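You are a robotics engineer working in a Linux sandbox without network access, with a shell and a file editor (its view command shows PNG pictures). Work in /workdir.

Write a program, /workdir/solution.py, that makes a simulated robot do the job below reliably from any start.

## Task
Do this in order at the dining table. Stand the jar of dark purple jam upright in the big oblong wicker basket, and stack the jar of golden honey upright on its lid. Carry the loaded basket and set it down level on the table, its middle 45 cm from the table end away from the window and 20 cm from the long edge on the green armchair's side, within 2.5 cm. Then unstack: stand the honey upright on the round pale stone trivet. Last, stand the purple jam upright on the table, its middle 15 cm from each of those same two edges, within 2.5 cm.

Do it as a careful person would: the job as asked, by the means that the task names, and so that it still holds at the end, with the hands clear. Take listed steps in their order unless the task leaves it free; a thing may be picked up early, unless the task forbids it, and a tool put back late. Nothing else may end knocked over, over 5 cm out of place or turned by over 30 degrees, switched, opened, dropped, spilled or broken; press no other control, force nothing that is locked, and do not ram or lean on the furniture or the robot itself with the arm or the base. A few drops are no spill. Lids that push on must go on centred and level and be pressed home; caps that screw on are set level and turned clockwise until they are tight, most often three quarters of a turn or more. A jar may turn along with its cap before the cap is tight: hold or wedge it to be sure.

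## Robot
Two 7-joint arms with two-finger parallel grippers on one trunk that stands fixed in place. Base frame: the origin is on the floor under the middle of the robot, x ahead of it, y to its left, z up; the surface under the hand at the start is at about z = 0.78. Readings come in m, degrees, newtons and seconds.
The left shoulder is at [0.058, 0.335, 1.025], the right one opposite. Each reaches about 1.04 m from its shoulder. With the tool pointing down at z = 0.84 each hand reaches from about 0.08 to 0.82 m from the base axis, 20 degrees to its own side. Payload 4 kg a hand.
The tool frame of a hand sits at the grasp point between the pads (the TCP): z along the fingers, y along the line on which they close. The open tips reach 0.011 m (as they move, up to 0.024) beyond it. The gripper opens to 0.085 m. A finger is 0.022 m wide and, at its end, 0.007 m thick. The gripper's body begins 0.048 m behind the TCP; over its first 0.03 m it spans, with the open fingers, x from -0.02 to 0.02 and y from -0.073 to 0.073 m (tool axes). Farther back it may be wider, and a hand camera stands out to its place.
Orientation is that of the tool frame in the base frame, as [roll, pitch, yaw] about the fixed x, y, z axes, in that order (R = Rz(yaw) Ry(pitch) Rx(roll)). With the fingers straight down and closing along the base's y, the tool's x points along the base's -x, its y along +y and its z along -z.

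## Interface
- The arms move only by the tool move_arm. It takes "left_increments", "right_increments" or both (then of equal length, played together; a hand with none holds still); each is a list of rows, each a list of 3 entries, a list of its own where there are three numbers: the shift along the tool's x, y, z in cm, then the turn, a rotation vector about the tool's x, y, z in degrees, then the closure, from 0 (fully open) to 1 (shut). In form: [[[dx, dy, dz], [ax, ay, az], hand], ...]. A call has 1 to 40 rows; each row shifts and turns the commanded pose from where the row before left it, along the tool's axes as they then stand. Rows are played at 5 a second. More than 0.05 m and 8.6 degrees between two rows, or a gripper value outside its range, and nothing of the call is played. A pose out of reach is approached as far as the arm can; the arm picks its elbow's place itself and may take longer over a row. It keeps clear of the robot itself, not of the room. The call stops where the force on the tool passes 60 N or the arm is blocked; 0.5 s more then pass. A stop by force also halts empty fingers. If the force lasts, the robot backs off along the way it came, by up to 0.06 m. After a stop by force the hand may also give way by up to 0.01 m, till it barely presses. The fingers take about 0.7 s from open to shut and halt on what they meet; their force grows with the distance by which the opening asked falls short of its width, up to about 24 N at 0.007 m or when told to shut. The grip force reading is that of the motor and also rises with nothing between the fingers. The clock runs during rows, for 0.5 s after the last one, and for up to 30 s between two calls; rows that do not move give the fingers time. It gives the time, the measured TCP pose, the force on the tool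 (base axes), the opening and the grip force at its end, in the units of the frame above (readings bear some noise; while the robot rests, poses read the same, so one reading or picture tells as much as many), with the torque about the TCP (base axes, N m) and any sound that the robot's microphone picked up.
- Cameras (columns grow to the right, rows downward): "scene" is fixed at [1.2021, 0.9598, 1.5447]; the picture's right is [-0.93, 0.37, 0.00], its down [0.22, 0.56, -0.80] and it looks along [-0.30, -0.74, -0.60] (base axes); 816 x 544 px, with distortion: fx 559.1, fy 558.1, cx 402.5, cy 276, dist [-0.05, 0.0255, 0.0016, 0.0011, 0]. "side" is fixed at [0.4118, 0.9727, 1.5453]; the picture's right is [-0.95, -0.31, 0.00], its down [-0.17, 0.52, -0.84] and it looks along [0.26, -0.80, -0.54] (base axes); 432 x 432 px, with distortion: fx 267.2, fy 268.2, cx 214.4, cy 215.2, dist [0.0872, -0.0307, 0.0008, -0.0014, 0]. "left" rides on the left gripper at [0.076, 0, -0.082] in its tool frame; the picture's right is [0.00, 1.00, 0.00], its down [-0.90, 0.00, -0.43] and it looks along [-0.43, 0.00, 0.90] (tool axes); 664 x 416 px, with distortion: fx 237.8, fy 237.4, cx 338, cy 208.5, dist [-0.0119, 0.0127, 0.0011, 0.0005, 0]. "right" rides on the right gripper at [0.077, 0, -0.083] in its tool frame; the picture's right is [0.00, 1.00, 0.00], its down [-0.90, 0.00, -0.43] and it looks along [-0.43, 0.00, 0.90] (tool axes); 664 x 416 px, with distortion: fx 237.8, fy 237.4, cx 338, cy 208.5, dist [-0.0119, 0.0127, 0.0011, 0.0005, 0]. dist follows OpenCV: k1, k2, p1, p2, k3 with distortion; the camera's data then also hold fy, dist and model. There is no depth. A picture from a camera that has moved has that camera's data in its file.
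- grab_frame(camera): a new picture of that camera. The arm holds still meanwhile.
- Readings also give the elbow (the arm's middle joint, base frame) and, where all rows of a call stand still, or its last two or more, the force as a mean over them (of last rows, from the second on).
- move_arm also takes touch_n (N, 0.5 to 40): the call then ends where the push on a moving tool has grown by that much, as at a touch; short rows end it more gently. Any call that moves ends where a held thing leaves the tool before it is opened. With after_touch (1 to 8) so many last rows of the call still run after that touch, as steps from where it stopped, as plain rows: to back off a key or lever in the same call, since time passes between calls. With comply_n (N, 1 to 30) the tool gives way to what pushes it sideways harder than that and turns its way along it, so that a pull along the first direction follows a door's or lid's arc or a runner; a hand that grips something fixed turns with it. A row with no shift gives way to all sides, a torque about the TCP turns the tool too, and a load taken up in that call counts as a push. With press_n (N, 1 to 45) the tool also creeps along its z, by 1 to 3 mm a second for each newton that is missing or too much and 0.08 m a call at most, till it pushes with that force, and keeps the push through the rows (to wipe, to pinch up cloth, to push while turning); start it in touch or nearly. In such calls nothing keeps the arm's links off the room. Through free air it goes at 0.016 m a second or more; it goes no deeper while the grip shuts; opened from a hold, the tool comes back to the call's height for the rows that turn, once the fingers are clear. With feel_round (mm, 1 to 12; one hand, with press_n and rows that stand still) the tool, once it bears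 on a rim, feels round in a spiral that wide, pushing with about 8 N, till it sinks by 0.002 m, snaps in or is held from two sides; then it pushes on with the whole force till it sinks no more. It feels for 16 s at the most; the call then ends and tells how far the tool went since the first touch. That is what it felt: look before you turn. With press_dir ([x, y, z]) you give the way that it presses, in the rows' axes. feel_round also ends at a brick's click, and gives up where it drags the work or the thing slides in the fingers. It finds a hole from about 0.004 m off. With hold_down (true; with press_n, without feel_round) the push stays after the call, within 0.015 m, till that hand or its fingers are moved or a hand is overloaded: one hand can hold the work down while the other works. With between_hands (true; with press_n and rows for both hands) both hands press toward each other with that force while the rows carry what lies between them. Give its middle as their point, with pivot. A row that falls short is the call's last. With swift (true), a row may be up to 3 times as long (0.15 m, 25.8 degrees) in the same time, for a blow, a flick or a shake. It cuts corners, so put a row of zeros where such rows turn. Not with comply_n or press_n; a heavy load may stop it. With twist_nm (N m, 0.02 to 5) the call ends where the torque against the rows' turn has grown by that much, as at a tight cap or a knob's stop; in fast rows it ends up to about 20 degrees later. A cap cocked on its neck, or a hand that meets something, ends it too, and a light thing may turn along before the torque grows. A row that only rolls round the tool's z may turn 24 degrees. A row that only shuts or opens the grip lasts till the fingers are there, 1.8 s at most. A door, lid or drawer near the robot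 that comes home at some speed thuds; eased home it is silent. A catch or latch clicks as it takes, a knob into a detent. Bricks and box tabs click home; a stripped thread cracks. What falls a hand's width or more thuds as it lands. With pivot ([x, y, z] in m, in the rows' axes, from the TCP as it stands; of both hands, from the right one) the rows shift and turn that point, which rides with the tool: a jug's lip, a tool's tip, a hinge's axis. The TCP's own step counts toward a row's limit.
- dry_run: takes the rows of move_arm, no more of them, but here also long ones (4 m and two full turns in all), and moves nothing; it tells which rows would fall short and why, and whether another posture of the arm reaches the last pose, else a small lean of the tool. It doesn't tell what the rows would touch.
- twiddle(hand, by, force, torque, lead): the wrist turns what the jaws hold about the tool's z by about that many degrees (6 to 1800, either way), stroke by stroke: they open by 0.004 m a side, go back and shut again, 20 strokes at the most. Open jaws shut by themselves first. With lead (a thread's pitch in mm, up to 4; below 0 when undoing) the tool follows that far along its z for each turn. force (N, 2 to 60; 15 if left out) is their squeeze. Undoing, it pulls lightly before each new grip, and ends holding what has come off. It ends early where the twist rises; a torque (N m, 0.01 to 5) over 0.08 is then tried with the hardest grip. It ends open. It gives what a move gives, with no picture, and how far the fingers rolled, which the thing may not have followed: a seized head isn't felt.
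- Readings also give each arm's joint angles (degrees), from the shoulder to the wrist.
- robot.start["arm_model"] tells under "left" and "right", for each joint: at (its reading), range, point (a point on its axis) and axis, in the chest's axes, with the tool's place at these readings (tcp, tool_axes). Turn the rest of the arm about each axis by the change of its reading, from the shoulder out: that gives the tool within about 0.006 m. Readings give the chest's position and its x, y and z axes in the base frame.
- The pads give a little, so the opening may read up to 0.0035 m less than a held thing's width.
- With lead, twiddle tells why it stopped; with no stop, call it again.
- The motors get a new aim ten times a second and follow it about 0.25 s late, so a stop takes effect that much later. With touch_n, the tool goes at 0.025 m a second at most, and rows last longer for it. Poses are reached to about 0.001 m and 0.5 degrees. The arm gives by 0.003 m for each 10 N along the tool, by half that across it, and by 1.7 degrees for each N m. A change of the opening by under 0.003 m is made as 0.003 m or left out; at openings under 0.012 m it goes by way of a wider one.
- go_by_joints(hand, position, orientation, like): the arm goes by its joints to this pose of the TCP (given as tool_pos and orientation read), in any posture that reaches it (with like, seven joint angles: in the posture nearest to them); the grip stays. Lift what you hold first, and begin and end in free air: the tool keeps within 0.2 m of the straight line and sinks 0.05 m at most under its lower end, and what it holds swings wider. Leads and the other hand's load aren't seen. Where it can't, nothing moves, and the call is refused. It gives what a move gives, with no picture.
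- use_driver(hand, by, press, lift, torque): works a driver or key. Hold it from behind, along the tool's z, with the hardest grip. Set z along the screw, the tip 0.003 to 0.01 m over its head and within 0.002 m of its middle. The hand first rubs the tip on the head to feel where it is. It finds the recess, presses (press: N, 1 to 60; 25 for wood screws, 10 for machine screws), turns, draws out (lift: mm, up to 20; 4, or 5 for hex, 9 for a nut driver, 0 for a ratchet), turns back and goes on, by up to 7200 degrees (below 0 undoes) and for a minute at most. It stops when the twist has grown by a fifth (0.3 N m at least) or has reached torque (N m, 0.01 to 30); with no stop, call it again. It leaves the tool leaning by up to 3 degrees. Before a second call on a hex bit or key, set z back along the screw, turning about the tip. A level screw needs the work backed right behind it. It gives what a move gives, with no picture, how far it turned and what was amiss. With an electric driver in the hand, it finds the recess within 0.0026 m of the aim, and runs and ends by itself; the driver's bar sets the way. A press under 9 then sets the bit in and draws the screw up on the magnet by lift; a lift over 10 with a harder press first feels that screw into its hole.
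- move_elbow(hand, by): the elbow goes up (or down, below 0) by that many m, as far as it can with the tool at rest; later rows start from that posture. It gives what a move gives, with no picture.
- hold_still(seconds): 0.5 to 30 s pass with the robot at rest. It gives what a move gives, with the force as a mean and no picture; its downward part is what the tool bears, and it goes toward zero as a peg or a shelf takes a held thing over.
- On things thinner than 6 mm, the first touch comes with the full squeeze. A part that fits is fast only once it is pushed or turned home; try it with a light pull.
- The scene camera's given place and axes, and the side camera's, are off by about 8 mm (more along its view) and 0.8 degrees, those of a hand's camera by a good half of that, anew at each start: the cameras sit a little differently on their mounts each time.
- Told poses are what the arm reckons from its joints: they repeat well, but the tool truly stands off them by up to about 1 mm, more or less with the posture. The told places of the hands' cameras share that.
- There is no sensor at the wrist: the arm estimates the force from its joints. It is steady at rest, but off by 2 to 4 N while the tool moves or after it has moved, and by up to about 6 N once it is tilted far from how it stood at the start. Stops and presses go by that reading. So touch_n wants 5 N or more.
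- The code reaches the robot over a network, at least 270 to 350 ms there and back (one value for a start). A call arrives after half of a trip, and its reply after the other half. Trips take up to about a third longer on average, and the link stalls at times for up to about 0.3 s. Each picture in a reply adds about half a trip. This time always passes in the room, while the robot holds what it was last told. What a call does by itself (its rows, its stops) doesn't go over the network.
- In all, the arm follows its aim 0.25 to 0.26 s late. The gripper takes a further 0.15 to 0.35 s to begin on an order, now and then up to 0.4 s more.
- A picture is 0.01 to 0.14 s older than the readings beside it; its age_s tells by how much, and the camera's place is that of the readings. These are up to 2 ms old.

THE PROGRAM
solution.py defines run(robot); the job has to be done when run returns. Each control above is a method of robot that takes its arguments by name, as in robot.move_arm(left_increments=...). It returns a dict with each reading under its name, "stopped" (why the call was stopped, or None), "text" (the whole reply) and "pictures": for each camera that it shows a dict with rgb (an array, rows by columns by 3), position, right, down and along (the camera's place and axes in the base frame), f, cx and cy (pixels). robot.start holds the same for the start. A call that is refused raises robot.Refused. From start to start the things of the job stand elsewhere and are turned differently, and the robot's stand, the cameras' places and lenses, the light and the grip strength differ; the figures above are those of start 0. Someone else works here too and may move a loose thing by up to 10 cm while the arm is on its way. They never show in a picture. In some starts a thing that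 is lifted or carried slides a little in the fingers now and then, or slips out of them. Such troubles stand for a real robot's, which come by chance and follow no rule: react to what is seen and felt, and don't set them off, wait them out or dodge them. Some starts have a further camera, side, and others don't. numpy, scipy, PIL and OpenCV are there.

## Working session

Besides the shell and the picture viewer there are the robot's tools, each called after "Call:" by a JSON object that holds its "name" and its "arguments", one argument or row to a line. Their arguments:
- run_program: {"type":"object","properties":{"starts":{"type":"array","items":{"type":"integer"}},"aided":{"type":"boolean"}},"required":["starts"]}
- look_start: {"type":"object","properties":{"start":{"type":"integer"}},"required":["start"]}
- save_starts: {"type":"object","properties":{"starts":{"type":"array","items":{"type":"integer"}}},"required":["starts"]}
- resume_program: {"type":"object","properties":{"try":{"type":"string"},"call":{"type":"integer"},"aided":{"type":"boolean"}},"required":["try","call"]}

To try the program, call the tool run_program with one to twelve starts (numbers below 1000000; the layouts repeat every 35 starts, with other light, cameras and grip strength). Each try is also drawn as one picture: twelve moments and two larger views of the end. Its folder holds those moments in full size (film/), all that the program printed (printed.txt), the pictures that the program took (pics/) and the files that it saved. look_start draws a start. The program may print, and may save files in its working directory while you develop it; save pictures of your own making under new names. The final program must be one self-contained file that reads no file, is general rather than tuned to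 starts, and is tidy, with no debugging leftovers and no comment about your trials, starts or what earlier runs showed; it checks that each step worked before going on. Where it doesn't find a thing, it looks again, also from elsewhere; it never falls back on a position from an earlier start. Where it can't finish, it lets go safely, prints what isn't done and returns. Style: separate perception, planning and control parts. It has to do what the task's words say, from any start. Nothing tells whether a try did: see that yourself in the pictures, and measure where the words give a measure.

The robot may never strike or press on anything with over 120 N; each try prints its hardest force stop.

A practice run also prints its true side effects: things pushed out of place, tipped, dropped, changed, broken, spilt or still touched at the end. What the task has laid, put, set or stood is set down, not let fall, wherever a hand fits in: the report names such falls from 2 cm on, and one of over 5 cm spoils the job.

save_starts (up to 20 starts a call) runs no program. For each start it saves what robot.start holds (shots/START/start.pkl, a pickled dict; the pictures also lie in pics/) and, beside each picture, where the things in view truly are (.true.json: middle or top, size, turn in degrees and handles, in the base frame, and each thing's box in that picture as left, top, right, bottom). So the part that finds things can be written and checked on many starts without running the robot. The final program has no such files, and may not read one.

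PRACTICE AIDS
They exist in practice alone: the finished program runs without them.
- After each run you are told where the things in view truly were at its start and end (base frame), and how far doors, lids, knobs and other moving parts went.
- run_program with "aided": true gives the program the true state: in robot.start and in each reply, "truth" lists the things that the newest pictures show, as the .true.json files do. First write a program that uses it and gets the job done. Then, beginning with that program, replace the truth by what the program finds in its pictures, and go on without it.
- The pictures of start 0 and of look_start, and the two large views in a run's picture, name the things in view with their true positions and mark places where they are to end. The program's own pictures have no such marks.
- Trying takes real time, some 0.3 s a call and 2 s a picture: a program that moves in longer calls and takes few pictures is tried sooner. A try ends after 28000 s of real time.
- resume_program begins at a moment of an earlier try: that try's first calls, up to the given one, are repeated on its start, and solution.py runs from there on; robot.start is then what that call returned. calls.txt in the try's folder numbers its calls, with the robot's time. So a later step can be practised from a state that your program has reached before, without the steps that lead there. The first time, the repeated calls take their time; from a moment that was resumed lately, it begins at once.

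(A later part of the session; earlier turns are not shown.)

```bash
cd /workdir; cat src/c_plan.py
```

```text
# ----------------------------------------------------------------------------
# Planning: reach and clearance
# ----------------------------------------------------------------------------

TRAVEL_Z = 1.08          # an empty hand swings over everything at this height
STAND_OFF = 0.085        # a hand takes its last look from this far behind a grip
JAR_GRIP = JAR_HEIGHT - 0.024            # height of the grip over a jar's foot
JAR_TRAVEL_Z = RIM_Z + 0.03 + JAR_GRIP   # a held jar passes over the basket's rim
RIGHTING_GRIP = 0.014    # a lying jar is gripped this far from its middle to be stood up, so the palm clears its lid
LYING_GRIP_SHY = 0.005   # the fingers stop this short of a lying jar's axis, to stay off the ground
RIM_GRIP_Z = RIM_Z - 0.02
RIM_GRIP_HALF = BASKET_RIM - 0.008       # the wall's middle at the height of the grip
RIM_GRIP_GAP = 0.05
WALL_FLARE = 6.0
CARRY_LIFT = 0.04
TRIVET_BERTH = 0.018     # the carried basket keeps this far from the trivet
BASKET_LEEWAY = 0.016    # the basket may be set this far off its spot to leave the trivet free
TRIVET_LEEWAY = 0.046    # the honey may stand this far off the trivet's middle to spare the arm
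PARKS = {"left": make_pose([0.40, 0.58, 1.18], -60.0, 35.0),
         "right": make_pose([0.40, -0.58, 1.18], 60.0, 35.0)}


def penalty(margin, comfortable):
    """0 for a comfortable margin, rising to 1 as it is used up, then infinite."""
    return np.where(margin < 0, np.inf, np.clip(1 - margin / comfortable, 0, 1) ** 2)


def hand_spheres(gap):
    """Spheres (x, y, z, radius in the tool frame) that cover a hand; fingers first."""
    fingers = [(0, side * (gap / 2 + 0.005), z, 0.011)
               for side in (-1, 1) for z in (0.004, -0.014, -0.032)]
    links = [sphere for side in (-1, 1) for sphere in (
        (0, side * (gap / 2 + 0.011), -0.06, 0.02), (0, side * 0.03, -0.085, 0.026),
        (0.06, side * 0.025, -0.16, 0.028))]
    body = [(0, 0, -0.068, 0.02), (0, 0, -0.11, 0.04), (-0.04, 0, -0.115, 0.027),
            (0.082, 0, -0.095, 0.026), (0, 0, -0.16, 0.042), (0, 0, -0.21, 0.045),
            (0, 0, -0.26, 0.048), (0, 0, -0.31, 0.05)]
    return np.array(fingers + links + body)


FINGER_SPHERES = 6


def placed_spheres(poses, spheres):
    """Centres of tool-frame spheres in the base frame, one set for each pose."""
    return poses[..., None, :3] + spheres[:, :3] @ np.swapaxes(tool_axes(poses), -1, -2)


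def hand_clearance(poses, world, gap, finger_leeway=0.0):
    """Least distance from the hand to the things; with leeway, the fingers may brush or hold the basket's wall."""
    spheres = hand_spheres(gap)
    points = placed_spheres(poses, spheres)
    wall = world.to_wall(points)
    wall[..., :FINGER_SPHERES] += finger_leeway
    wall[..., FINGER_SPHERES:] += min(finger_leeway, 0.01)
    distances = [wall, world.to_jars(points), points[..., 2] - TABLE_Z + 0.01]
    return (np.min(distances, axis=0) - spheres[:, 3]).min(axis=-1)


class ArmModel:
    """An arm as shoulder, raised elbow and wrist: enough to judge reach, load and room."""

    MASSES = (2.03, 1.98, 1.06)      # kg, lumped at the elbow, the wrist and the tool
    SHOULDER_HOLDS = 3.6             # kg m

    def __init__(self, start, hand):
        model = start["arm_model"][hand]
        to_base = lambda point: np.array(start["chest position"]) + np.array(point)
        self.shoulder, elbow, wrist = (to_base(model["point"][joint]) for joint in (1, 3, 5))
        self.upper_arm = length(elbow - self.shoulder)
        self.forearm = length(wrist - elbow)
        self.wrist_to_tool = length(to_base(model["tcp"]) - wrist)
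        self.elbow_side = UP + [0, 0.2 * np.sign(self.shoulder[1]), 0]
        self.turn_sense = np.sign(model["axis"][0][2])
        self.missed = []             # poses that the real arm turned out not to reach

    def bearing_to(self, point):
        return bearing(np.asarray(point)[..., :2] - self.shoulder[:2])

    def unwound(self, azimuth, point):
        """The azimuth as the wrist's last joint can take it at this point."""
        return self.bearing_to(point) + wrapped(azimuth - self.bearing_to(point))

    def elbow_and_wrist(self, poses):
        wrist = backed(poses, self.wrist_to_tool)[..., :3]
        span = length(wrist - self.shoulder)[..., None]
        along = (wrist - self.shoulder) / span
        out = self.elbow_side - (along @ self.elbow_side)[..., None] * along
        run = (self.upper_arm ** 2 - self.forearm ** 2 + span ** 2) / (2 * span)
        rise = np.sqrt(np.maximum(self.upper_arm ** 2 - run ** 2, 0))
        return self.shoulder + run * along + rise * out / length(out)[..., None], wrist

    def posture(self, pose):
        """Rough joint angles for the pose with the elbow up and no joint wound round."""
        elbow, wrist = self.elbow_and_wrist(pose)
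        toward = self.bearing_to(wrist)
        slope = lambda link: np.degrees(np.arctan2(link[:2] @ heading(toward), link[2])) % 360
        upper_arm = wrapped(slope(elbow - self.shoulder))
        forearm, hand = slope(wrist - elbow), slope(pose[:3] - wrist)
        return [float(angle) for angle in (self.turn_sense * toward, upper_arm, 0, forearm - upper_arm, 0,
                                           hand - forearm, self.turn_sense * (pose[3] - toward))]

    def strain(self, poses, load):
        """How near the poses come to the arm's limits with this load (kg); infinite beyond them."""
        elbow, wrist = self.elbow_and_wrist(poses)
        span = length(wrist - self.shoulder)
        forearm = (wrist - elbow) / length(wrist - elbow)[..., None]
        bend = np.degrees(np.arccos(np.clip(np.sum(forearm * tool_axes(poses)[..., 2], axis=-1), -1, 1)))
        twist = np.abs(poses[..., 3] - self.bearing_to(wrist))
        masses = zip(np.add(self.MASSES, [0, 0, load]), (elbow, wrist, poses))
        moment = length(sum(mass * (point[..., :2] - self.shoulder[:2]) for mass, point in masses))
        misses = sum(length((poses - miss) / [0.08, 0.08, 0.08, 25, 15, 15]) < 1 for miss in self.missed)
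        return (penalty(self.upper_arm + self.forearm - 0.01 - span, 0.045) + penalty(span - 0.265, 0.07)
                + penalty(length(wrist[..., :2] - self.shoulder[:2]) - 0.12, 0.12)
                + penalty(111 - bend, 15) + 0.3 * penalty(bend, 30) + penalty(155 - twist, 50)
                + 4 * penalty(self.SHOULDER_HOLDS - moment, 0.25) + 3 * misses)

    def spheres(self, poses, gap):
        """Centres and radii of spheres that cover the hand and the forearm."""
        hand = hand_spheres(gap)
        elbow, wrist = self.elbow_and_wrist(poses)
        shares = np.linspace(0.15, 1, 6)[:, None]
        forearm = wrist[..., None, :] + shares * (elbow - wrist)[..., None, :]
        return (np.concatenate([placed_spheres(poses, hand), forearm], axis=-2),
                np.concatenate([hand[:, 3], np.full(len(shares), 0.055)]))


# ----------------------------------------------------------------------------
# Planning: grips, the carry, and the order of the steps
# ----------------------------------------------------------------------------

STEPS = (("jam", "basket"), ("honey", "jam"), ("basket", "table"), ("honey", "trivet"), ("jam", "table"))
CARRY_STEP = STEPS.index(("basket", "table"))
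SEAT_TOLERANCE = {"basket": 0.03, "jam": 0.012, "trivet": 0.06, "table": 0.015}
BASKET_TOLERANCE = 0.021


def over(grip):
    """The pose over a grip on a jar at which the jar clears the basket's rim."""
    return raised(shifted(grip, 0.02 * UP), JAR_TRAVEL_Z)


def peek_pose(place):
    """A pose from which the camera sees a jar's seat past the jar in the hand."""
    back = 0.03 + 0.0026 * np.maximum(place[..., 4:5], 0)
    return raised(shifted(place, at_height(-back * heading(place[..., 3]), 0.04)), JAR_TRAVEL_Z)


def room_to_trivet(basket, trivet):
    return outside_oblong(basket.to_local(trivet), BASKET_FOOT) - TRIVET_RADIUS


def off_trivet(basket, trivet, distance):
    """The basket's place(s) shifted straight away from the trivet."""
    local = basket.to_local(trivet)
    away = -np.sign(local) * np.maximum(np.abs(local) - BASKET_FOOT + BASKET_CORNER, 1e-6)
    return Placement(basket.to_base(away * (distance / length(away))[..., None]), basket.yaw)


def clear_of_trivet(basket, trivet, berth=TRIVET_BERTH):
    return off_trivet(basket, trivet, np.maximum(berth - room_to_trivet(basket, trivet), 0))


def on_the_way(world, goal, share):
    """The basket's place(s) part of the way to goal; the way leads round the trivet, not over it."""
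    start, share = world.basket, np.asarray(share)
    straight = Placement(start.xy + share[..., None] * (goal.xy - start.xy), start.yaw + share * (goal.yaw - start.yaw))
    berth = min(TRIVET_BERTH, room_to_trivet(start, world.trivet), room_to_trivet(goal, world.trivet))
    return clear_of_trivet(straight, world.trivet, berth)


@dataclass
class JarPlan:
    """How one hand moves a jar: its grip poses at the pick and at the seat."""
    cost: float
    jar: str
    hand: str
    pick: np.ndarray
    place: np.ndarray
    open_gap, held_gaps = OPEN_GAP, (0.058, 0.074)

    def grips(self, world):
        return {self.hand: make_pose(world.jars[self.jar] + JAR_GRIP * UP, *self.pick[3:])}

    def routes(self, world):
        pick = self.grips(world)[self.hand]
        return {self.hand: [pick, over(pick), peek_pose(self.place), over(self.place), self.place]}


@dataclass
class Hold:
    """A hand's hold on the basket's wall or on a fallen jar, in that thing's own frame."""
    xy: np.ndarray
    azimuth: float
    lean: float
    roll: float
    z: float = RIM_GRIP_Z

    def pose(self, place, lift=0.0):
        return make_pose(at_height(place.to_base(self.xy), self.z + lift), place.yaw + self.azimuth, self.lean, self.roll)


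@dataclass
class RightingPlan:
    """How one hand takes a fallen jar to a free spot, to stand it there or to lay it handier."""
    cost: float
    jar: str
    hand: str
    hold: Hold
    place: np.ndarray
    open_gap, held_gaps = JarPlan.open_gap, JarPlan.held_gaps

    def grips(self, world):
        return {self.hand: backed(self.hold.pose(world.fallen[self.jar]), LYING_GRIP_SHY)}

    def routes(self, world):
        pick = self.grips(world)[self.hand]
        return {self.hand: [pick, *np.linspace(over(pick), over(self.place), 5), self.place]}


@dataclass
class CarryPlan:
    """Where the basket goes, and each hand's hold on it."""
    cost: float
    goal: Placement
    holds: dict
    open_gap, held_gaps = RIM_GRIP_GAP, (0.003, 0.02)

    def grips(self, world):
        return {hand: hold.pose(world.basket) for hand, hold in self.holds.items()}

    def routes(self, world):
        way = on_the_way(world, self.goal, np.linspace(0, 1, 7))
        return {hand: [hold.pose(world.basket), *hold.pose(way, CARRY_LIFT), hold.pose(self.goal)]
                for hand, hold in self.holds.items()}


class Planner:
    """Chooses hands, grips and the basket's final turn by reach and clearance."""

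    LEANS = np.arange(0.0, 66.0, 5.0)
    AZIMUTHS = np.concatenate([np.arange(-140.0, -30.0, 15.0), np.arange(-25.0, 26.0, 5.0), np.arange(35.0, 141.0, 15.0)])
    LYING_LEANS, LYING_ROLLS = np.arange(-35.0, 61.0, 5.0), np.arange(-20.0, 21.0, 5.0)
    TRIVET_OFFSETS = np.vstack([np.zeros(2)] + [share * TRIVET_LEEWAY * heading(np.linspace(120, 240, count))
                                                for share, count in ((0.35, 3), (0.7, 5), (1.0, 7))])

    def __init__(self, start):
        self.arms = {hand: ArmModel(start, hand) for hand in HANDS}

    def grip_costs(self, hand, world, grips, placing=False, finger_leeway=0.0):
        """How hard it is for the arm to come to these grips on a jar, and to leave them."""
        arm = self.arms[hand]
        costs = arm.strain(grips, JAR_MASS)
        reached = np.isfinite(costs)
        if reached.any():
            grips = grips[reached]
            near = backed(grips, STAND_OFF)
            passed = [grips, near, raised(near, TRAVEL_Z), over(grips)] + [peek_pose(grips)] * placing
            touchy = [backed(grips, distance) for distance in np.linspace(0, STAND_OFF, 4)] + [(grips + over(grips)) / 2]
            clearance = hand_clearance(np.array(touchy), world, OPEN_GAP, finger_leeway).min(axis=0)
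            costs[reached] = arm.strain(np.array(passed), JAR_MASS).max(axis=0) + 2 * penalty(clearance - 0.002, 0.025)
        return costs

    def jar_grips(self, hand, world, foot, leans, placing, offsets=np.zeros((1, 2))):
        """For each lean, the best grip on a jar at foot (or at one of the offsets from it), and its cost."""
        toward = self.arms[hand].bearing_to(foot)
        points = foot + at_height(turned(offsets, toward), JAR_GRIP)
        grips = make_pose(points[:, None], toward + self.AZIMUTHS, leans[:, None, None])
        costs = (self.grip_costs(hand, world, grips, placing) + 0.3 * (self.AZIMUTHS / 90) ** 2
                 + (length(offsets)[:, None] / TRIVET_LEEWAY) ** 2).reshape(len(leans), -1)
        return grips.reshape(len(leans), -1, 6)[np.arange(len(leans)), costs.argmin(axis=1)], costs.min(axis=1)

    def jar_places(self, hand, world, support, leans):
        """For each lean, the best grip pose that stands a jar on the support, and its cost."""
        offsets = self.TRIVET_OFFSETS if support == "trivet" else np.zeros((1, 2))
        return self.jar_grips(hand, world, world.seat(support), leans, True, offsets)

    def plan_jar(self, world, jar, support):
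        """The easiest way to move the jar upright onto the support, or None."""
        others, plans = world.without(jar), []
        for hand in HANDS:
            picks, pick_cost = self.jar_grips(hand, others, world.jars[jar], self.LEANS, False)
            places, place_cost = self.jar_places(hand, others, support, self.LEANS)
            cost = pick_cost + place_cost + 0.2 * ((self.LEANS - 20) / 25) ** 2
            best = cost.argmin()
            plans.append(JarPlan(cost[best], jar, hand, picks[best], places[best]))
        plan = min(plans, key=lambda plan: plan.cost)
        return plan if np.isfinite(plan.cost) else None

    def plan_place(self, world, plan, support):
        """The grip pose that stands a jar, held as planned, on the support as it now is; or None."""
        places, cost = self.jar_places(plan.hand, world.without(plan.jar), support, plan.pick[4:5])
        return places[0] if np.isfinite(cost[0]) else None

    def free_spots(self, world):
        """The spots at the near end of the table that have the most room around them."""
        spots = np.array([world.spot(place) for place in product(np.linspace(0.19, 0.43, 4), np.linspace(0.15, 0.5, 6))])
        room = np.min([outside_oblong(world.basket.to_local(spots), BASKET_RIM),
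                       length(spots - world.trivet) - TRIVET_RADIUS,
                       world.to_jars(at_height(spots, TABLE_Z + JAR_HEIGHT / 2))], axis=0)
        return spots[room >= min(0.14, room.max())]

    def plan_righting_by(self, world, jar, hand, azimuth, lean, along):
        """The plan for a grip across the fallen jar, this far from its middle toward its lid; or None.

        A hand that slants in over the lid can turn the jar upright. Any other
        lays it down again near the robot, with the lid not pointing away.
        """
        arm, others, lying = self.arms[hand], world.without(jar), world.fallen[jar]
        holds = Hold(np.array([along, 0.0]), arm.unwound(lying.yaw + azimuth, lying.xy) - lying.yaw,
                     lean, self.LYING_ROLLS, world.middle_of_fallen(jar)[2])
        picks = backed(holds.pose(lying), LYING_GRIP_SHY)
        pick_costs = self.grip_costs(hand, others, picks, finger_leeway=0.016) + 0.3 * (holds.roll / 20) ** 2
        if not np.isfinite(pick_costs.min()):
            return None

        upright_lean = lean + 90 * heading(azimuth)[0]
        stands = along >= RIGHTING_GRIP and -45 <= upright_lean <= 60
        lean, height = (upright_lean, JAR_HEIGHT / 2 + along) if stands else (lean, LYING_RADIUS)
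        turns = self.AZIMUTHS if stands else self.AZIMUTHS[np.abs(wrapped(self.AZIMUTHS - azimuth)) >= 75]
        spots = at_height(self.free_spots(others), TABLE_Z + height)[:, None]
        places = backed(make_pose(spots, arm.bearing_to(spots) + turns, lean), LYING_GRIP_SHY).reshape(-1, 6)
        place_costs = self.grip_costs(hand, others, places) + length((places - picks[0])[:, :4] / [1, 1, 1, 300]) ** 2

        cost = pick_costs.min() + place_costs.min() + (along / 0.025) ** 2 + (0 if stands else 4)
        hold = replace(holds, roll=holds.roll[pick_costs.argmin()])
        return RightingPlan(cost, jar, hand, hold, places[place_costs.argmin()]) if np.isfinite(cost) else None

    def plan_righting(self, world, jar):
        """The easiest way to get the fallen jar back on its foot, or a step nearer to that; or None."""
        ways = product(HANDS, (0.0, 180.0), self.LYING_LEANS, RIGHTING_GRIP * np.linspace(0, 1.5, 4))
        plans = filter(None, (self.plan_righting_by(world, jar, *way) for way in ways))
        return min(plans, key=lambda plan: plan.cost, default=None)

    def rim_holds(self, hand, world, goal, xy, outward):
        """The best few ways for a hand to hold the wall at xy all the way to goal."""
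        arm = self.arms[hand]
        sides, leans = (grid.ravel() for grid in np.meshgrid([-1.0, 1.0], np.arange(-30.0, 41.0, 10.0)))
        halfway = on_the_way(world, goal, 0.5)
        azimuths = arm.unwound(halfway.yaw + outward + 90 * sides, halfway.to_base(xy)) - halfway.yaw
        holds = Hold(xy, azimuths[:, None], leans[:, None], WALL_FLARE * sides[:, None])
        way = holds.pose(on_the_way(world, goal, np.linspace(0, 1, 5)), CARRY_LIFT)
        ends = shifted(way[:, [0, -1]], -CARRY_LIFT * UP)
        poses = np.concatenate([way, ends, raised(backed(ends, STAND_OFF), TRAVEL_Z)], axis=1)
        clearance = hand_clearance(np.array([ends[:, 0], backed(ends[:, 0], STAND_OFF / 2)]),
                                   world, RIM_GRIP_GAP, finger_leeway=np.inf).min(axis=0)
        cost = arm.strain(poses, LOADED_BASKET_MASS / 2).max(axis=1) + penalty(clearance - 0.004, 0.016) + 0.1 * ((leans - 10) / 30) ** 2
        return [(cost[k], Hold(xy, azimuths[k], leans[k], WALL_FLARE * sides[k]), poses[k])
                for k in np.argsort(cost)[:4] if np.isfinite(cost[k])]

    def arms_apart(self, left_poses, right_poses, gap):
        left, left_radii = self.arms["left"].spheres(left_poses, gap)
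        right, right_radii = self.arms["right"].spheres(right_poses, gap)
        return (length(left[..., :, None, :] - right[..., None, :, :]) - left_radii[:, None] - right_radii).min()

    def plan_carry_to(self, world, goal):
        """The best two-handed hold, at opposite points of the rim, or None."""
        stations = [(np.array([along, RIM_GRIP_HALF[1]]), 90.0) for along in np.linspace(-0.12, 0.12, 9)]
        stations += [(np.array([RIM_GRIP_HALF[0], across]), 0.0) for across in np.linspace(-0.06, 0.06, 3)]
        stations += [(-xy, outward + 180) for xy, outward in stations]
        best = CarryPlan(np.inf, goal, {})
        for xy, outward in stations:
            if turned(xy, (world.basket.yaw + goal.yaw) / 2)[1] < 0.03:
                continue
            rights = self.rim_holds("right", world, goal, -xy, outward + 180)
            for left_cost, left, left_poses in self.rim_holds("left", world, goal, xy, outward):
                for right_cost, right, right_poses in rights:
                    cost = left_cost + right_cost
                    if cost < best.cost:
                        cost += 2 * penalty(self.arms_apart(left_poses, right_poses, RIM_GRIP_GAP) - 0.03, 0.06)
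                    if cost < best.cost:
                        best = CarryPlan(float(cost), goal, {"left": left, "right": right})
        return best if best.holds else None

    def basket_goals(self, world):
        """Places at or near the spot that leave the trivet free, with their costs; cheapest first."""
        goals, shifts = [], np.linspace(0, BASKET_LEEWAY, 9)
        for turn in np.arange(-90.0, 91.0, 7.5):
            exact = Placement(world.spot(BASKET_SPOT), world.basket.yaw + turn)
            room = room_to_trivet(exact, world.trivet) + shifts
            costs = 2 * penalty(room - 0.003, 0.017) + 2 * (shifts / BASKET_LEEWAY) ** 2 + 0.6 * abs(turn) / 90
            for choice in {costs.argmin(), max(costs.argmin(), 5)}:
                goals.append((costs[choice], off_trivet(exact, world.trivet, shifts[choice])))
        return sorted(goals, key=lambda entry: entry[0])

    def unstacking_cost(self, world):
        if not world.in_basket(world.jars["honey"]):
            return 0.0
        plan = self.plan_jar(world, "honey", "trivet")
        return plan.cost if plan else np.inf

    def plan_carry(self, world):
        """The easiest carry after which the honey can be stood on the trivet, or None."""
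        best = CarryPlan(np.inf, world.basket, {})
        for cost, goal in self.basket_goals(world):
            if cost < best.cost:
                cost += self.unstacking_cost(world.with_basket_at(goal))
            carry = self.plan_carry_to(world, goal) if cost < best.cost else None
            if carry and cost + carry.cost < best.cost:
                best = replace(carry, cost=cost + carry.cost)
        return best if best.holds else None

    def next_step(self, world, carried):
        """The index of the first step that is still to do; stacking is over once the basket has been carried."""
        def stands(jar, support):
            return length(world.jars[jar] - world.seat(support)) < SEAT_TOLERANCE[support]

        stacked = stands("honey", "jam") and world.in_basket(world.jars["jam"])
        on_spot = (length(world.basket.xy - world.spot(BASKET_SPOT)) < BASKET_TOLERANCE
                   and room_to_trivet(world.basket, world.trivet) > -0.006)
        done = [carried or stacked or stands("jam", "basket"), carried or stacked,
                on_spot and np.isfinite(self.unstacking_cost(world)), stands("honey", "trivet"), stands("jam", "table")]
        return (done + [False]).index(False)
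```

```bash
cd /workdir; cat src/d_control.py; cat src/x_resume.py src/x_drop.py
```

```text
# ----------------------------------------------------------------------------
# Control: arm motion
# ----------------------------------------------------------------------------

ROW_TIME, ROW_TURN, MAX_ROWS = 0.2, 8.0, 40
FREE_SPEED, LOADED_SPEED, LIFT_SPEED, BASKET_SPEED = 0.22, 0.15, 0.08, 0.04
BUMP_FORCE, SET_DOWN_FORCE = 12, 6
LOWEST_GRIP_Z = TABLE_Z + LYING_RADIUS - 0.005


def eased(count):
    """Shares of a way that starts and ends gently."""
    share = np.arange(1, count + 1) / count
    return share * share * (3 - 2 * share)


class Arms:
    """Moves the hands to poses given in the base frame; goals are dicts by hand."""

    def __init__(self, robot, models):
        self.robot, self.models, self.reading = robot, models, robot.start
        self.closure = dict.fromkeys(HANDS, 0.0)
        self.aim = {hand: self.measured(hand) for hand in HANDS}

    def measured(self, hand):
        point = np.array(self.reading[f"{hand}_tool_pos"])
        axes = Rotation.from_euler("xyz", self.reading[f"{hand}_orientation"], degrees=True).as_matrix()
        azimuth, roll, pitch = Rotation.from_matrix(axes * [1, -1, -1]).as_euler("ZXY", degrees=True)
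        return make_pose(point, self.models[hand].unwound(azimuth, point), -pitch, roll)

    def pose(self, hand):
        """The measured place with the commanded orientation, along which rows are taken."""
        return np.concatenate([self.reading[f"{hand}_tool_pos"], self.aim[hand][3:]])

    def gap(self, hand):
        return self.reading[f"{hand}_finger_gap"]

    def holds(self, hand):
        return self.closure[hand] == 1 and self.gap(hand) > 0.003

    def increments(self, paths):
        """The rows that take each hand through its poses."""
        increments = {}
        for hand, path in paths.items():
            poses = np.vstack([self.pose(hand), path])
            axes = Rotation.from_matrix(tool_axes(poses))
            shifts = 100 * axes[:-1].inv().apply(np.diff(poses[:, :3], axis=0))
            turns = (axes[:-1].inv() * axes[1:]).as_rotvec(degrees=True)
            increments[f"{hand}_increments"] = [[shift.tolist(), turn.tolist(), self.closure[hand]]
                                                for shift, turn in zip(shifts, turns)]
        return increments

    def settle(self, reading, goals):
        """Take in the reply to a move; True if it ended at a touch, and a setback if it was stopped otherwise."""
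        self.reading, stopped = reading, reading["stopped"] or ""
        touched = "as much as was asked" in stopped
        if stopped and not touched:
            self.reading = self.robot.hold_still(seconds=1.0)        # emptied fingers take a moment to shut
            self.aim = {hand: self.measured(hand) for hand in HANDS}
            raise Setback(stopped)
        self.aim.update(goals)
        return touched

    def play(self, paths, **options):
        """Play one pose a row for each hand; True if that ended at a touch."""
        try:
            reading = self.robot.move_arm(**self.increments(paths), **options)
        except self.robot.Refused as refusal:
            raise Setback(str(refusal)) from refusal
        return self.settle(reading, {hand: np.array(path[-1]) for hand, path in paths.items()})

    def follow(self, paths):
        """Play the paths through free air, and check that the hands got there."""
        self.play(paths)
        for hand, path in paths.items():
            error = self.measured(hand) - path[-1]
            if length(error[:3]) > 0.012 or length(wrapped(error[3:])) > 5:
                self.models[hand].missed.append(path[-1])
                raise Setback(f"the {hand} hand fell short of its pose")

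    def can_follow(self, routes):
        """Whether the arms, from their present postures, reach all these poses."""
        verdict = self.robot.dry_run(**self.increments(routes))["text"]
        short = [hand for hand in routes if f"{hand} hand would fall short" in verdict]
        for hand in short:
            self.models[hand].missed += [routes[hand][0], routes[hand][-1]]
        return not short

    def move(self, goals, speed=FREE_SPEED):
        """Move the hands together, each on a straight line."""
        ways = {hand: goal - self.pose(hand) for hand, goal in goals.items()}
        steps = max(max(length(way[:3]) / (speed * ROW_TIME), np.abs(way[3:]).sum() / ROW_TURN) for way in ways.values())
        count = max(2, int(np.ceil(1.5 * steps)))
        if count > MAX_ROWS:
            self.move({hand: goals[hand] - way / 2 for hand, way in ways.items()}, speed)
            self.move(goals, speed)
        elif steps * speed * ROW_TIME > 0.001:
            self.follow({hand: self.pose(hand) + eased(count)[:, None] * way for hand, way in ways.items()})

    def feel(self, goals, force=BUMP_FORCE, step=0.005):
        """Shift the hands slowly toward the goals' places; True if something resisted on the way."""
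        ways = {hand: goal[:3] - self.pose(hand)[:3] for hand, goal in goals.items()}
        distance = max(map(length, ways.values()))
        count = int(np.clip(np.ceil(distance / step), 2, MAX_ROWS))
        shares = np.arange(1, count + 1)[:, None] / count
        paths = {hand: shifted(np.tile(self.pose(hand), (count, 1)), shares * way) for hand, way in ways.items()}
        return distance > 0.001 and self.play(paths, touch_n=force)

    def rise(self, hands):
        self.move({hand: raised(self.pose(hand), TRAVEL_Z) for hand in hands})

    def swing(self, hand, goal):
        """Bring an empty hand up and across to the goal, high over the table, with the elbow up."""
        self.rise([hand])
        orientation = Rotation.from_matrix(tool_axes(goal)).as_euler("xyz", degrees=True)
        try:
            reading = self.robot.go_by_joints(hand=hand, position=goal[:3].tolist(), orientation=orientation.tolist(),
                                              like=self.models[hand].posture(goal))
        except self.robot.Refused:
            self.move({hand: goal})
        else:
            self.settle(reading, {hand: goal})

    def travel(self, goals):
        """Swing the hands to their goals one by one; a hand without a goal is parked first."""
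        for hand in sorted(HANDS, key=lambda hand: (hand in goals, -length(self.pose(hand)[:3] - PARKS[hand][:3]))):
            goal = raised(goals.get(hand, PARKS[hand]), TRAVEL_Z)
            if hand in goals or length(self.pose(hand)[:3] - goal[:3]) > 0.02:
                self.swing(hand, goal)

    def set_gap(self, hands, gap):
        self.closure.update(dict.fromkeys(hands, float(1 - gap / OPEN_GAP)))
        self.play({hand: [self.pose(hand)] * 2 for hand in hands})

    def set_down(self, hands):
        """Lower what the hands hold till it rests: together, then each by itself in case it hangs askew."""
        for group in [hands] + [[hand] for hand in hands if len(hands) > 1]:
            self.feel({hand: at_height(self.pose(hand)[:2], LOWEST_GRIP_Z) for hand in group}, SET_DOWN_FORCE, 0.002)

    def let_go(self):
        """Set down whatever is held, open the hands and lift them clear."""
        holding = [hand for hand in HANDS if self.holds(hand)]
        if holding:
            self.set_down(holding)
        for hand in HANDS:
            if self.closure[hand] == 1:
                self.set_gap([hand], RIM_GRIP_GAP if self.gap(hand) < 0.03 else OPEN_GAP)
        self.rise(HANDS)
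        self.set_gap(HANDS, OPEN_GAP)


# ----------------------------------------------------------------------------
# Control: the job
# ----------------------------------------------------------------------------

# Where the cameras look from (place, azimuth, lean); the later pairs only if something is still missing.
STATIONS = ({"left": ([0.30, 0.36, 1.25], -90, 25), "right": ([0.45, -0.30, 1.30], 90, 25)},
            {"left": ([0.46, 0.24, 1.25], 0, 25), "right": ([0.33, -0.15, 1.30], 0, 15)},
            {"left": ([0.66, 0.18, 1.22], -10, 35), "right": ([0.55, -0.22, 1.25], 20, 35)},
            {"left": ([0.62, 0.50, 1.22], -70, 50), "right": ([0.76, -0.20, 1.24], 40, 45)},
            {"left": ([0.22, 0.48, 1.24], -45, 50), "right": ([0.40, -0.05, 1.22], 50, 45)})
USUAL_STATIONS = 3
ROUNDS, APPROACHES, PEEKS = 12, 5, 3
CARRY_LEGS, LEG_ROWS = 3, 18
LEAST_LIFT = CARRY_LIFT / 2              # a basket that hangs lower is gripped anew
MOST_SAG = 0.012                         # and so is a jar that has slid down farther
MOVED = 0.012            # a thing that has moved farther than this needs a new plan


def viewing_pose(camera_point, azimuth, lean):
    """The tool pose that puts its camera at this point."""
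    pose = make_pose(camera_point, azimuth, lean)
    return shifted(pose, -tool_axes(pose) @ CAMERA_ON_TOOL)


class Job:
    """Looks, does the next step that is still open, and checks it; after a setback it looks afresh."""

    def __init__(self, robot):
        self.robot = robot
        self.planner = Planner(robot.start)
        self.arms = Arms(robot, self.planner.arms)
        self.cameras = {hand: Camera() for hand in HANDS}
        self.world = None
        self.carried = False
        self.step = 0
        self.sag = 0.0       # how far the jar in the hand has slid down

    def look(self, hand):
        return View(self.robot.grab_frame(camera=hand)["pictures"][hand], self.cameras[hand], self.arms.gap(hand))

    def survey(self):
        """Find everything anew, from as many stations as it takes."""
        views = [] if self.world else [self.look(hand) for hand in HANDS]
        for count, stations in enumerate(STATIONS, 1):
            self.arms.travel({hand: viewing_pose(*station) for hand, station in stations.items()})
            views += [self.look(hand) for hand in HANDS]
            if count < USUAL_STATIONS:
                continue
            if not self.world:
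                calibrate(views, list(self.cameras.values()))
            try:
                self.world = find_all(views, self.world)
                return
            except Setback:
                if count == len(STATIONS):
                    raise

    def approach(self, thing, plan):
        """Bring the open hands to their grips, looking at each stage; False if a new plan is needed."""
        arms, planned = self.arms, plan.grips(self.world)
        arms.travel({hand: backed(grip, STAND_OFF) for hand, grip in planned.items()})
        arms.set_gap(planned, plan.open_gap)
        if not arms.can_follow(plan.routes(self.world)):
            return False
        for distance in (STAND_OFF, 0.055, 0.0, 0.0):
            self.world = refind([self.look(hand) for hand in planned], self.world, thing)
            grips = plan.grips(self.world)
            if any(length(grips[hand][:3] - planned[hand][:3]) > MOVED for hand in planned):
                arms.rise(planned)
                return False
            goals = {hand: backed(grip, distance) for hand, grip in grips.items()}
            if distance == STAND_OFF:
                arms.move(goals)
            elif arms.feel(goals):
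                raise Setback(f"a hand met something on its way to the {thing}")
        return True

    def take_hold(self, thing, make_plan):
        """Plan, approach and grip; returns the plan that was followed."""
        for _ in range(APPROACHES):
            plan = make_plan()
            if plan is None:
                raise Setback(f"there is no safe way to move the {thing}")
            if self.approach(thing, plan):
                hands, (least, most) = list(plan.grips(self.world)), plan.held_gaps
                self.arms.set_gap(hands, 0.0)
                if not all(least < self.arms.gap(hand) < most for hand in hands):
                    raise Setback(f"the fingers did not close on the {thing}")
                return plan
        raise Setback(f"the hand could not get to the {thing}")

    def see_hold(self, hand, jar):
        """Note where the jar hangs in the hand, for it may have slid; returns the view."""
        view, foot = self.look(hand), self.arms.pose(hand)[:3] - JAR_GRIP * UP
        self.sag = jar_sag(view, foot, self.sag)
        self.world.jars[jar] = foot - self.sag * UP
        return view

    def bring_jar(self, hand, goal):
        """Take the held jar up and across to the goal, the higher the lower it hangs."""
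        goal = shifted(goal, self.sag * UP)
        self.arms.move({hand: raised(self.arms.pose(hand), goal[2])}, LIFT_SPEED)
        self.arms.move({hand: goal}, LOADED_SPEED)

    def aim_jar(self, plan, support):
        """Take the held jar to where its support can be seen; returns the grip pose that seats it."""
        place = plan.place
        for _ in range(PEEKS):
            self.bring_jar(plan.hand, peek_pose(place))
            view, seat = self.see_hold(plan.hand, plan.jar), self.world.seat(support)
            self.world = refind([view], self.world, support)
            if length(self.world.seat(support) - seat) < MOVED:
                return shifted(place, self.world.seat(support) - seat)
            place = self.planner.plan_place(self.world, plan, support)
            if place is None:
                break
        raise Setback(f"the {plan.jar} cannot be stood on the {support} where that is now")

    def stand_jar(self, hand, jar, place):
        """Lower the held jar to the grip pose until it is borne, and draw the open hand back."""
        arms = self.arms

        def height():
            return arms.pose(hand)[2] - self.sag - place[2]

        self.bring_jar(hand, over(place))
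        if arms.feel({hand: shifted(place, (self.sag + 0.012) * UP)}):
            self.see_hold(hand, jar)
            if height() > 0.025:
                raise Setback(f"the {jar} met something on its way down")
        for _ in range(3):
            if not arms.feel({hand: shifted(place, -0.012 * UP)}, SET_DOWN_FORCE, 0.002):
                raise Setback(f"there is nothing under the {jar}")
            if height() < 0.005:
                break
        arms.set_gap([hand], OPEN_GAP)
        arms.move({hand: backed(arms.pose(hand), STAND_OFF)}, LOADED_SPEED)
        self.world.jars[jar] = place[:3] - JAR_GRIP * UP

    def move_jar(self, jar, support):
        """Stand the jar on the support; if that goes wrong on the way, put it back."""
        plan = self.take_hold(jar, lambda: self.planner.plan_jar(self.world, jar, support))
        origin, self.sag = self.arms.pose(plan.hand), 0.0
        try:
            self.arms.move({plan.hand: over(origin)}, LIFT_SPEED)
            self.see_hold(plan.hand, jar)
            if self.sag > MOST_SAG:
                raise Setback(f"the {jar} has slid in the fingers and needs a new hold")
            self.stand_jar(plan.hand, jar, self.aim_jar(plan, support))
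        except Setback:
            if self.arms.holds(plan.hand):
                self.stand_jar(plan.hand, jar, origin)
            raise
        self.world = refind([self.look(plan.hand)], self.world, jar)

    def right_jar(self, jar):
        """Take a jar that has fallen over to a free spot, where it is stood up or laid handier for that."""
        arms = self.arms
        plan = self.take_hold(jar, lambda: self.planner.plan_righting(self.world, jar))
        hand, self.sag = plan.hand, 0.0
        arms.move({hand: backed(arms.pose(hand), 0.02)}, LIFT_SPEED)
        self.bring_jar(hand, over(plan.place))
        arms.feel({hand: shifted(plan.place, 0.02 * UP)}, SET_DOWN_FORCE)
        arms.set_down([hand])
        arms.set_gap([hand], OPEN_GAP)
        arms.move({hand: backed(arms.pose(hand), STAND_OFF)}, LOADED_SPEED)

    def check_lift(self, basket, weaves):
        """Make sure that the basket, held at this place, has not slid down in the fingers."""
        if min(basket_lift(self.look(hand), basket, weave) for hand, weave in weaves.items()) < LEAST_LIFT:
            raise Setback("the basket has slid in the fingers and needs a new hold")

    def carry_basket(self):
        """Lift the basket level with both hands, and set it down on its spot."""
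        arms = self.arms
        plan = self.take_hold("basket", lambda: self.planner.plan_carry(self.world))
        world, start = self.world, self.world.basket
        holds = {hand: replace(hold, xy=start.to_local(arms.pose(hand)[:2]), azimuth=arms.pose(hand)[3] - start.yaw)
                 for hand, hold in plan.holds.items()}
        weaves = {hand: floor_weave(self.look(hand).past(world), start) for hand in HANDS}

        def holding_at(basket, lift):
            return {hand: hold.pose(basket, lift) for hand, hold in holds.items()}

        # The basket comes down well beside the trivet and covers the last bit low, so it cannot land on it.
        beside = clear_of_trivet(plan.goal, world.trivet)
        arms.move(holding_at(start, CARRY_LIFT), BASKET_SPEED)
        for leg in range(CARRY_LEGS):
            self.check_lift(on_the_way(world, beside, leg / CARRY_LEGS), weaves)
            arms.follow(holding_at(on_the_way(world, beside, (leg + eased(LEG_ROWS)) / CARRY_LEGS), CARRY_LIFT))
        if not arms.feel(holding_at(beside, 0.012), SET_DOWN_FORCE, 0.003):
            arms.feel(holding_at(plan.goal, 0.012), step=0.002)
        arms.set_down(HANDS)
        arms.set_gap(HANDS, RIM_GRIP_GAP)
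        arms.move({hand: backed(arms.pose(hand), STAND_OFF) for hand in HANDS}, LOADED_SPEED)
        arms.let_go()
        self.world = world.with_basket_at(plan.goal)
        self.survey()

    def find_step(self):
        if self.world.fallen:
            raise Setback("a jar has fallen over")
        self.step = self.planner.next_step(self.world, self.carried)
        self.carried = self.carried or self.step > CARRY_STEP
        return self.step

    def work(self):
        """Do the open steps in their order; each has to be seen done before the next begins."""
        while self.step < len(STEPS):
            step = self.step
            thing, support = STEPS[step]
            if step == CARRY_STEP:
                self.carry_basket()
            else:
                self.move_jar(thing, support)
            if self.find_step() <= step:
                raise Setback(f"the {thing} does not stand where it should")

    def recover(self):
        for _ in range(3):
            try:
                return self.arms.let_go()
            except Setback as setback:
                print(f"While letting go: {setback}")

    def run(self):
        for _ in range(ROUNDS):
            try:
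                self.survey()
                if self.world.fallen:
                    self.right_jar(min(self.world.fallen, key=lambda jar: self.world.in_basket(self.world.fallen[jar].xy)))
                elif self.find_step() < len(STEPS):
                    self.work()
                else:
                    print("The job is done.")
                    return
            except Setback as setback:
                print(f"Setback: {setback}")
                self.recover()
        open_steps = [f"the {thing} to its place on the {support}" for thing, support in STEPS[self.step:]]
        print("Not done:", "; ".join(open_steps) or "the last check of the result")


def run(robot):
    Job(robot).run()


# dev only: start from the middle of an earlier try
import pickle
_init=Job.__init__
def init(self,robot):
    if 'arm_model' not in robot.start:
        s=pickle.load(open('/workdir/shots/0/start.pkl','rb')); robot.start=dict(robot.start,arm_model=s['arm_model']); robot.start.setdefault('chest position',s['chest position'])
    _init(self,robot)
    self.carried=robot.start['time_s']>260
    for h in HANDS: self.arms.closure[h]=float(robot.start[h+'_finger_gap']<0.08)
    self.recover()
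Job.__init__=init


# dev only: let a jar fall on its way, to practise standing it up
import random
class Drop:
    left=0; which=None; at=None; rng=None; stop_when_toppled=False
_increments=Arms.increments
def increments(self,paths):
    inc=_increments(self,paths)
    if Drop.at is not None:
        for rows in inc.values():
            k=int(Drop.at*len(rows)); del rows[k+3:]
            for row in rows[k:]: row[2]=0.1
    return inc
Arms.increments=increments
_bring=Job.bring_jar
def bring_jar(self,hand,goal):
    far=length(goal[:2]-self.arms.pose(hand)[:2])>0.08
    if Drop.left>0 and far and self.step in Drop.which and not getattr(self,'righting',False):
        Drop.left-=1; Drop.at=Drop.rng.uniform(0.05,0.65); log('TEST DROP',self.step,Drop.at); print('test drop at step',self.step,round(Drop.at,2))
        try: self.arms.move({hand:goal},LOADED_SPEED)
        except Setback: pass
        Drop.at=None; self.planner.arms[hand].missed[-1:]=[]
        self.arms.reading=self.robot.hold_still(seconds=1.0); self.arms.aim[hand]=self.arms.measured(hand); self.arms.closure[hand]=0.1
        raise Setback('test drop')
    _bring(self,hand,goal)
Job.bring_jar=bring_jar
class Done(Exception): pass
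_survey=Job.survey
def survey(self):
    try: _survey(self)
    except Setback:
        if Drop.stop_when_toppled: raise Done()
        raise
    finally:
        f={NAMES[k]:v for k,v in SPY.T.items() if 'jar' in k and v[4]>10}
        if f: print('  lying',f)
Job.survey=survey
ROUNDS=16
_right=Job.right_jar
def right_jar(self,jar):
    self.righting=True
    try: _right(self,jar); print('  righted/moved',jar)
    finally: self.righting=False
Job.right_jar=right_jar
_run2=run
def run(robot):
    Drop.rng=random.Random(str(robot.start['left_tool_pos'])+str(robot.start['pictures']['left']['f']))
    Drop.left=3; Drop.which=Drop.rng.choice([(3,),(4,),(1,4),(0,3)])
    try: _run2(robot)
    except Done: print('toppled')
```

Call:
{"name": "resume_program", "arguments": {
  "try": "013_start115",
  "call": 153,
  "aided": true
}}

```text
start 115: the program ran to its end; ended at 674 s after 105 calls; force stops 0; side effects: none; picture: runs/016_start115/film.png
truly, at the start (base frame, m): jar of plum jam middle [0.467, 0.202, 0.827], turned 2.0 degrees; wicker basket top [0.384, -0.092, 0.788], turned 180.0 degrees; jar of honey middle [0.731, 0.299, 0.827], turned -147.0 degrees; wicker basket middle [0.384, -0.092, 0.845], turned 180.0 degrees; dining table top [0.85, 0.18, 0.78], turned 180.0 degrees; round trivet middle [0.81, 0.071, 0.79], turned -132.0 degrees; remote control middle [0.4, -0.34, 0.789], turned -90.0 degrees; remote control power key middle [0.47, -0.34, 0.801], slid to -0.0 (shut 0.0, open 0.003)
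truly, at the end (base frame, m): jar of plum jam middle [0.329, 0.208, 0.827], turned 15.0 degrees; wicker basket top [0.622, 0.165, 0.788], turned -121.0 degrees; jar of honey middle [0.796, 0.077, 0.846], turned -144.0 degrees; wicker basket middle [0.622, 0.165, 0.845], turned -121.0 degrees; dining table top [0.85, 0.18, 0.78], turned 180.0 degrees; round trivet middle [0.81, 0.071, 0.79], turned -132.0 degrees; remote control power key middle [0.47, -0.34, 0.801], slid to -0.0 (shut 0.0, open 0.003); remote control middle [0.4, -0.34, 0.789], turned -90.0 degrees
truly, parts that move: remote control power key slides from 0 (shut) to 3 (open) mm: -0 at the start, -0 to -0 on the way, -0 at the end
Setback: the right hand fell short of its pose
The job is done.
real time 575 cpu 64 robot time 673.0
```

View /workdir/runs/016_start115/film.png

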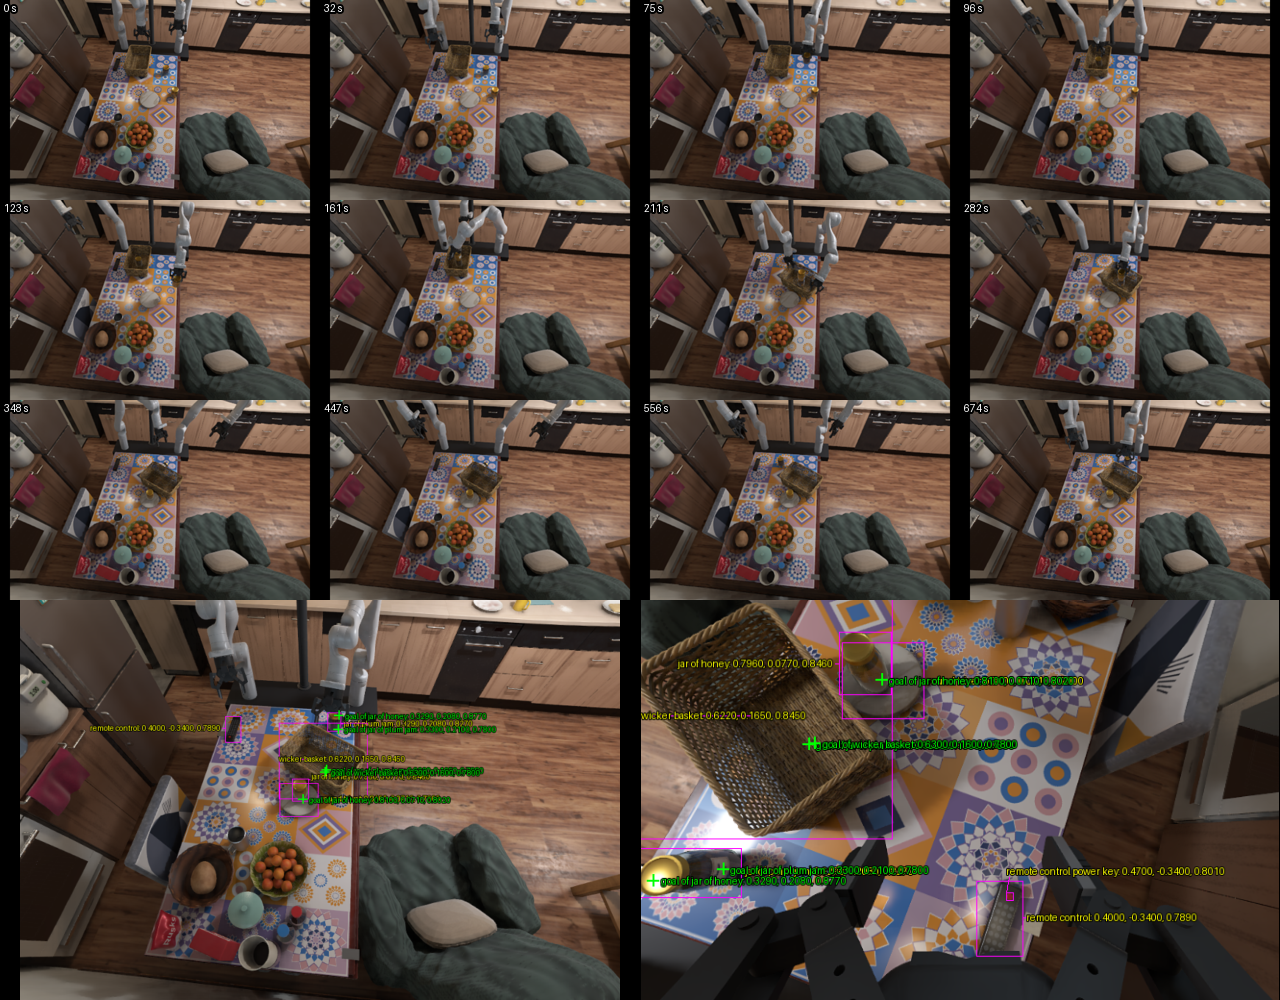

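Call:
{"name": "resume_program", "arguments": {
  "try": "014_start122",
  "call": 28,
  "aided": true
}}

```text
start 122: the program ran to its end; ended at 780 s after 286 calls; force stops 0; side effects: none; picture: runs/017_start122/film.png
truly, at the start (base frame, m): jar of plum jam middle [0.679, 0.312, 0.827], turned 70.0 degrees; wicker basket top [0.49, -0.111, 0.788], turned 180.0 degrees; jar of honey middle [0.77, 0.167, 0.827], turned 129.0 degrees; wicker basket middle [0.49, -0.111, 0.845], turned 180.0 degrees; dining table top [0.85, 0.18, 0.78], turned 180.0 degrees; round trivet middle [0.9, -0.05, 0.79], turned 180.0 degrees; remote control middle [0.4, -0.34, 0.789], turned -90.0 degrees; remote control power key middle [0.47, -0.34, 0.801], slid to -0.0 (shut 0.0, open 0.003)
truly, at the end (base frame, m): jar of plum jam middle [0.327, 0.208, 0.827], turned -31.0 degrees; wicker basket top [0.629, 0.158, 0.788], turned 180.0 degrees; jar of honey middle [0.885, -0.053, 0.846], turned 82.0 degrees; wicker basket middle [0.629, 0.158, 0.845], turned 180.0 degrees; dining table top [0.85, 0.18, 0.78], turned 180.0 degrees; round trivet middle [0.9, -0.05, 0.79], turned 180.0 degrees; remote control power key middle [0.47, -0.34, 0.801], slid to -0.0 (shut 0.0, open 0.003); remote control middle [0.4, -0.34, 0.789], turned -90.0 degrees
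truly, parts that move: remote control power key slides from 0 (shut) to 3 (open) mm: -0 at the start, -0 to -0 on the way, -0 at the end
Setback: stopped in row 9 (left hand): the held thing left the tool; the commanded pose is now the measured one
re-approach jam
re-approach jam
The job is done.
real time 1378 cpu 102 robot time 778.5
```

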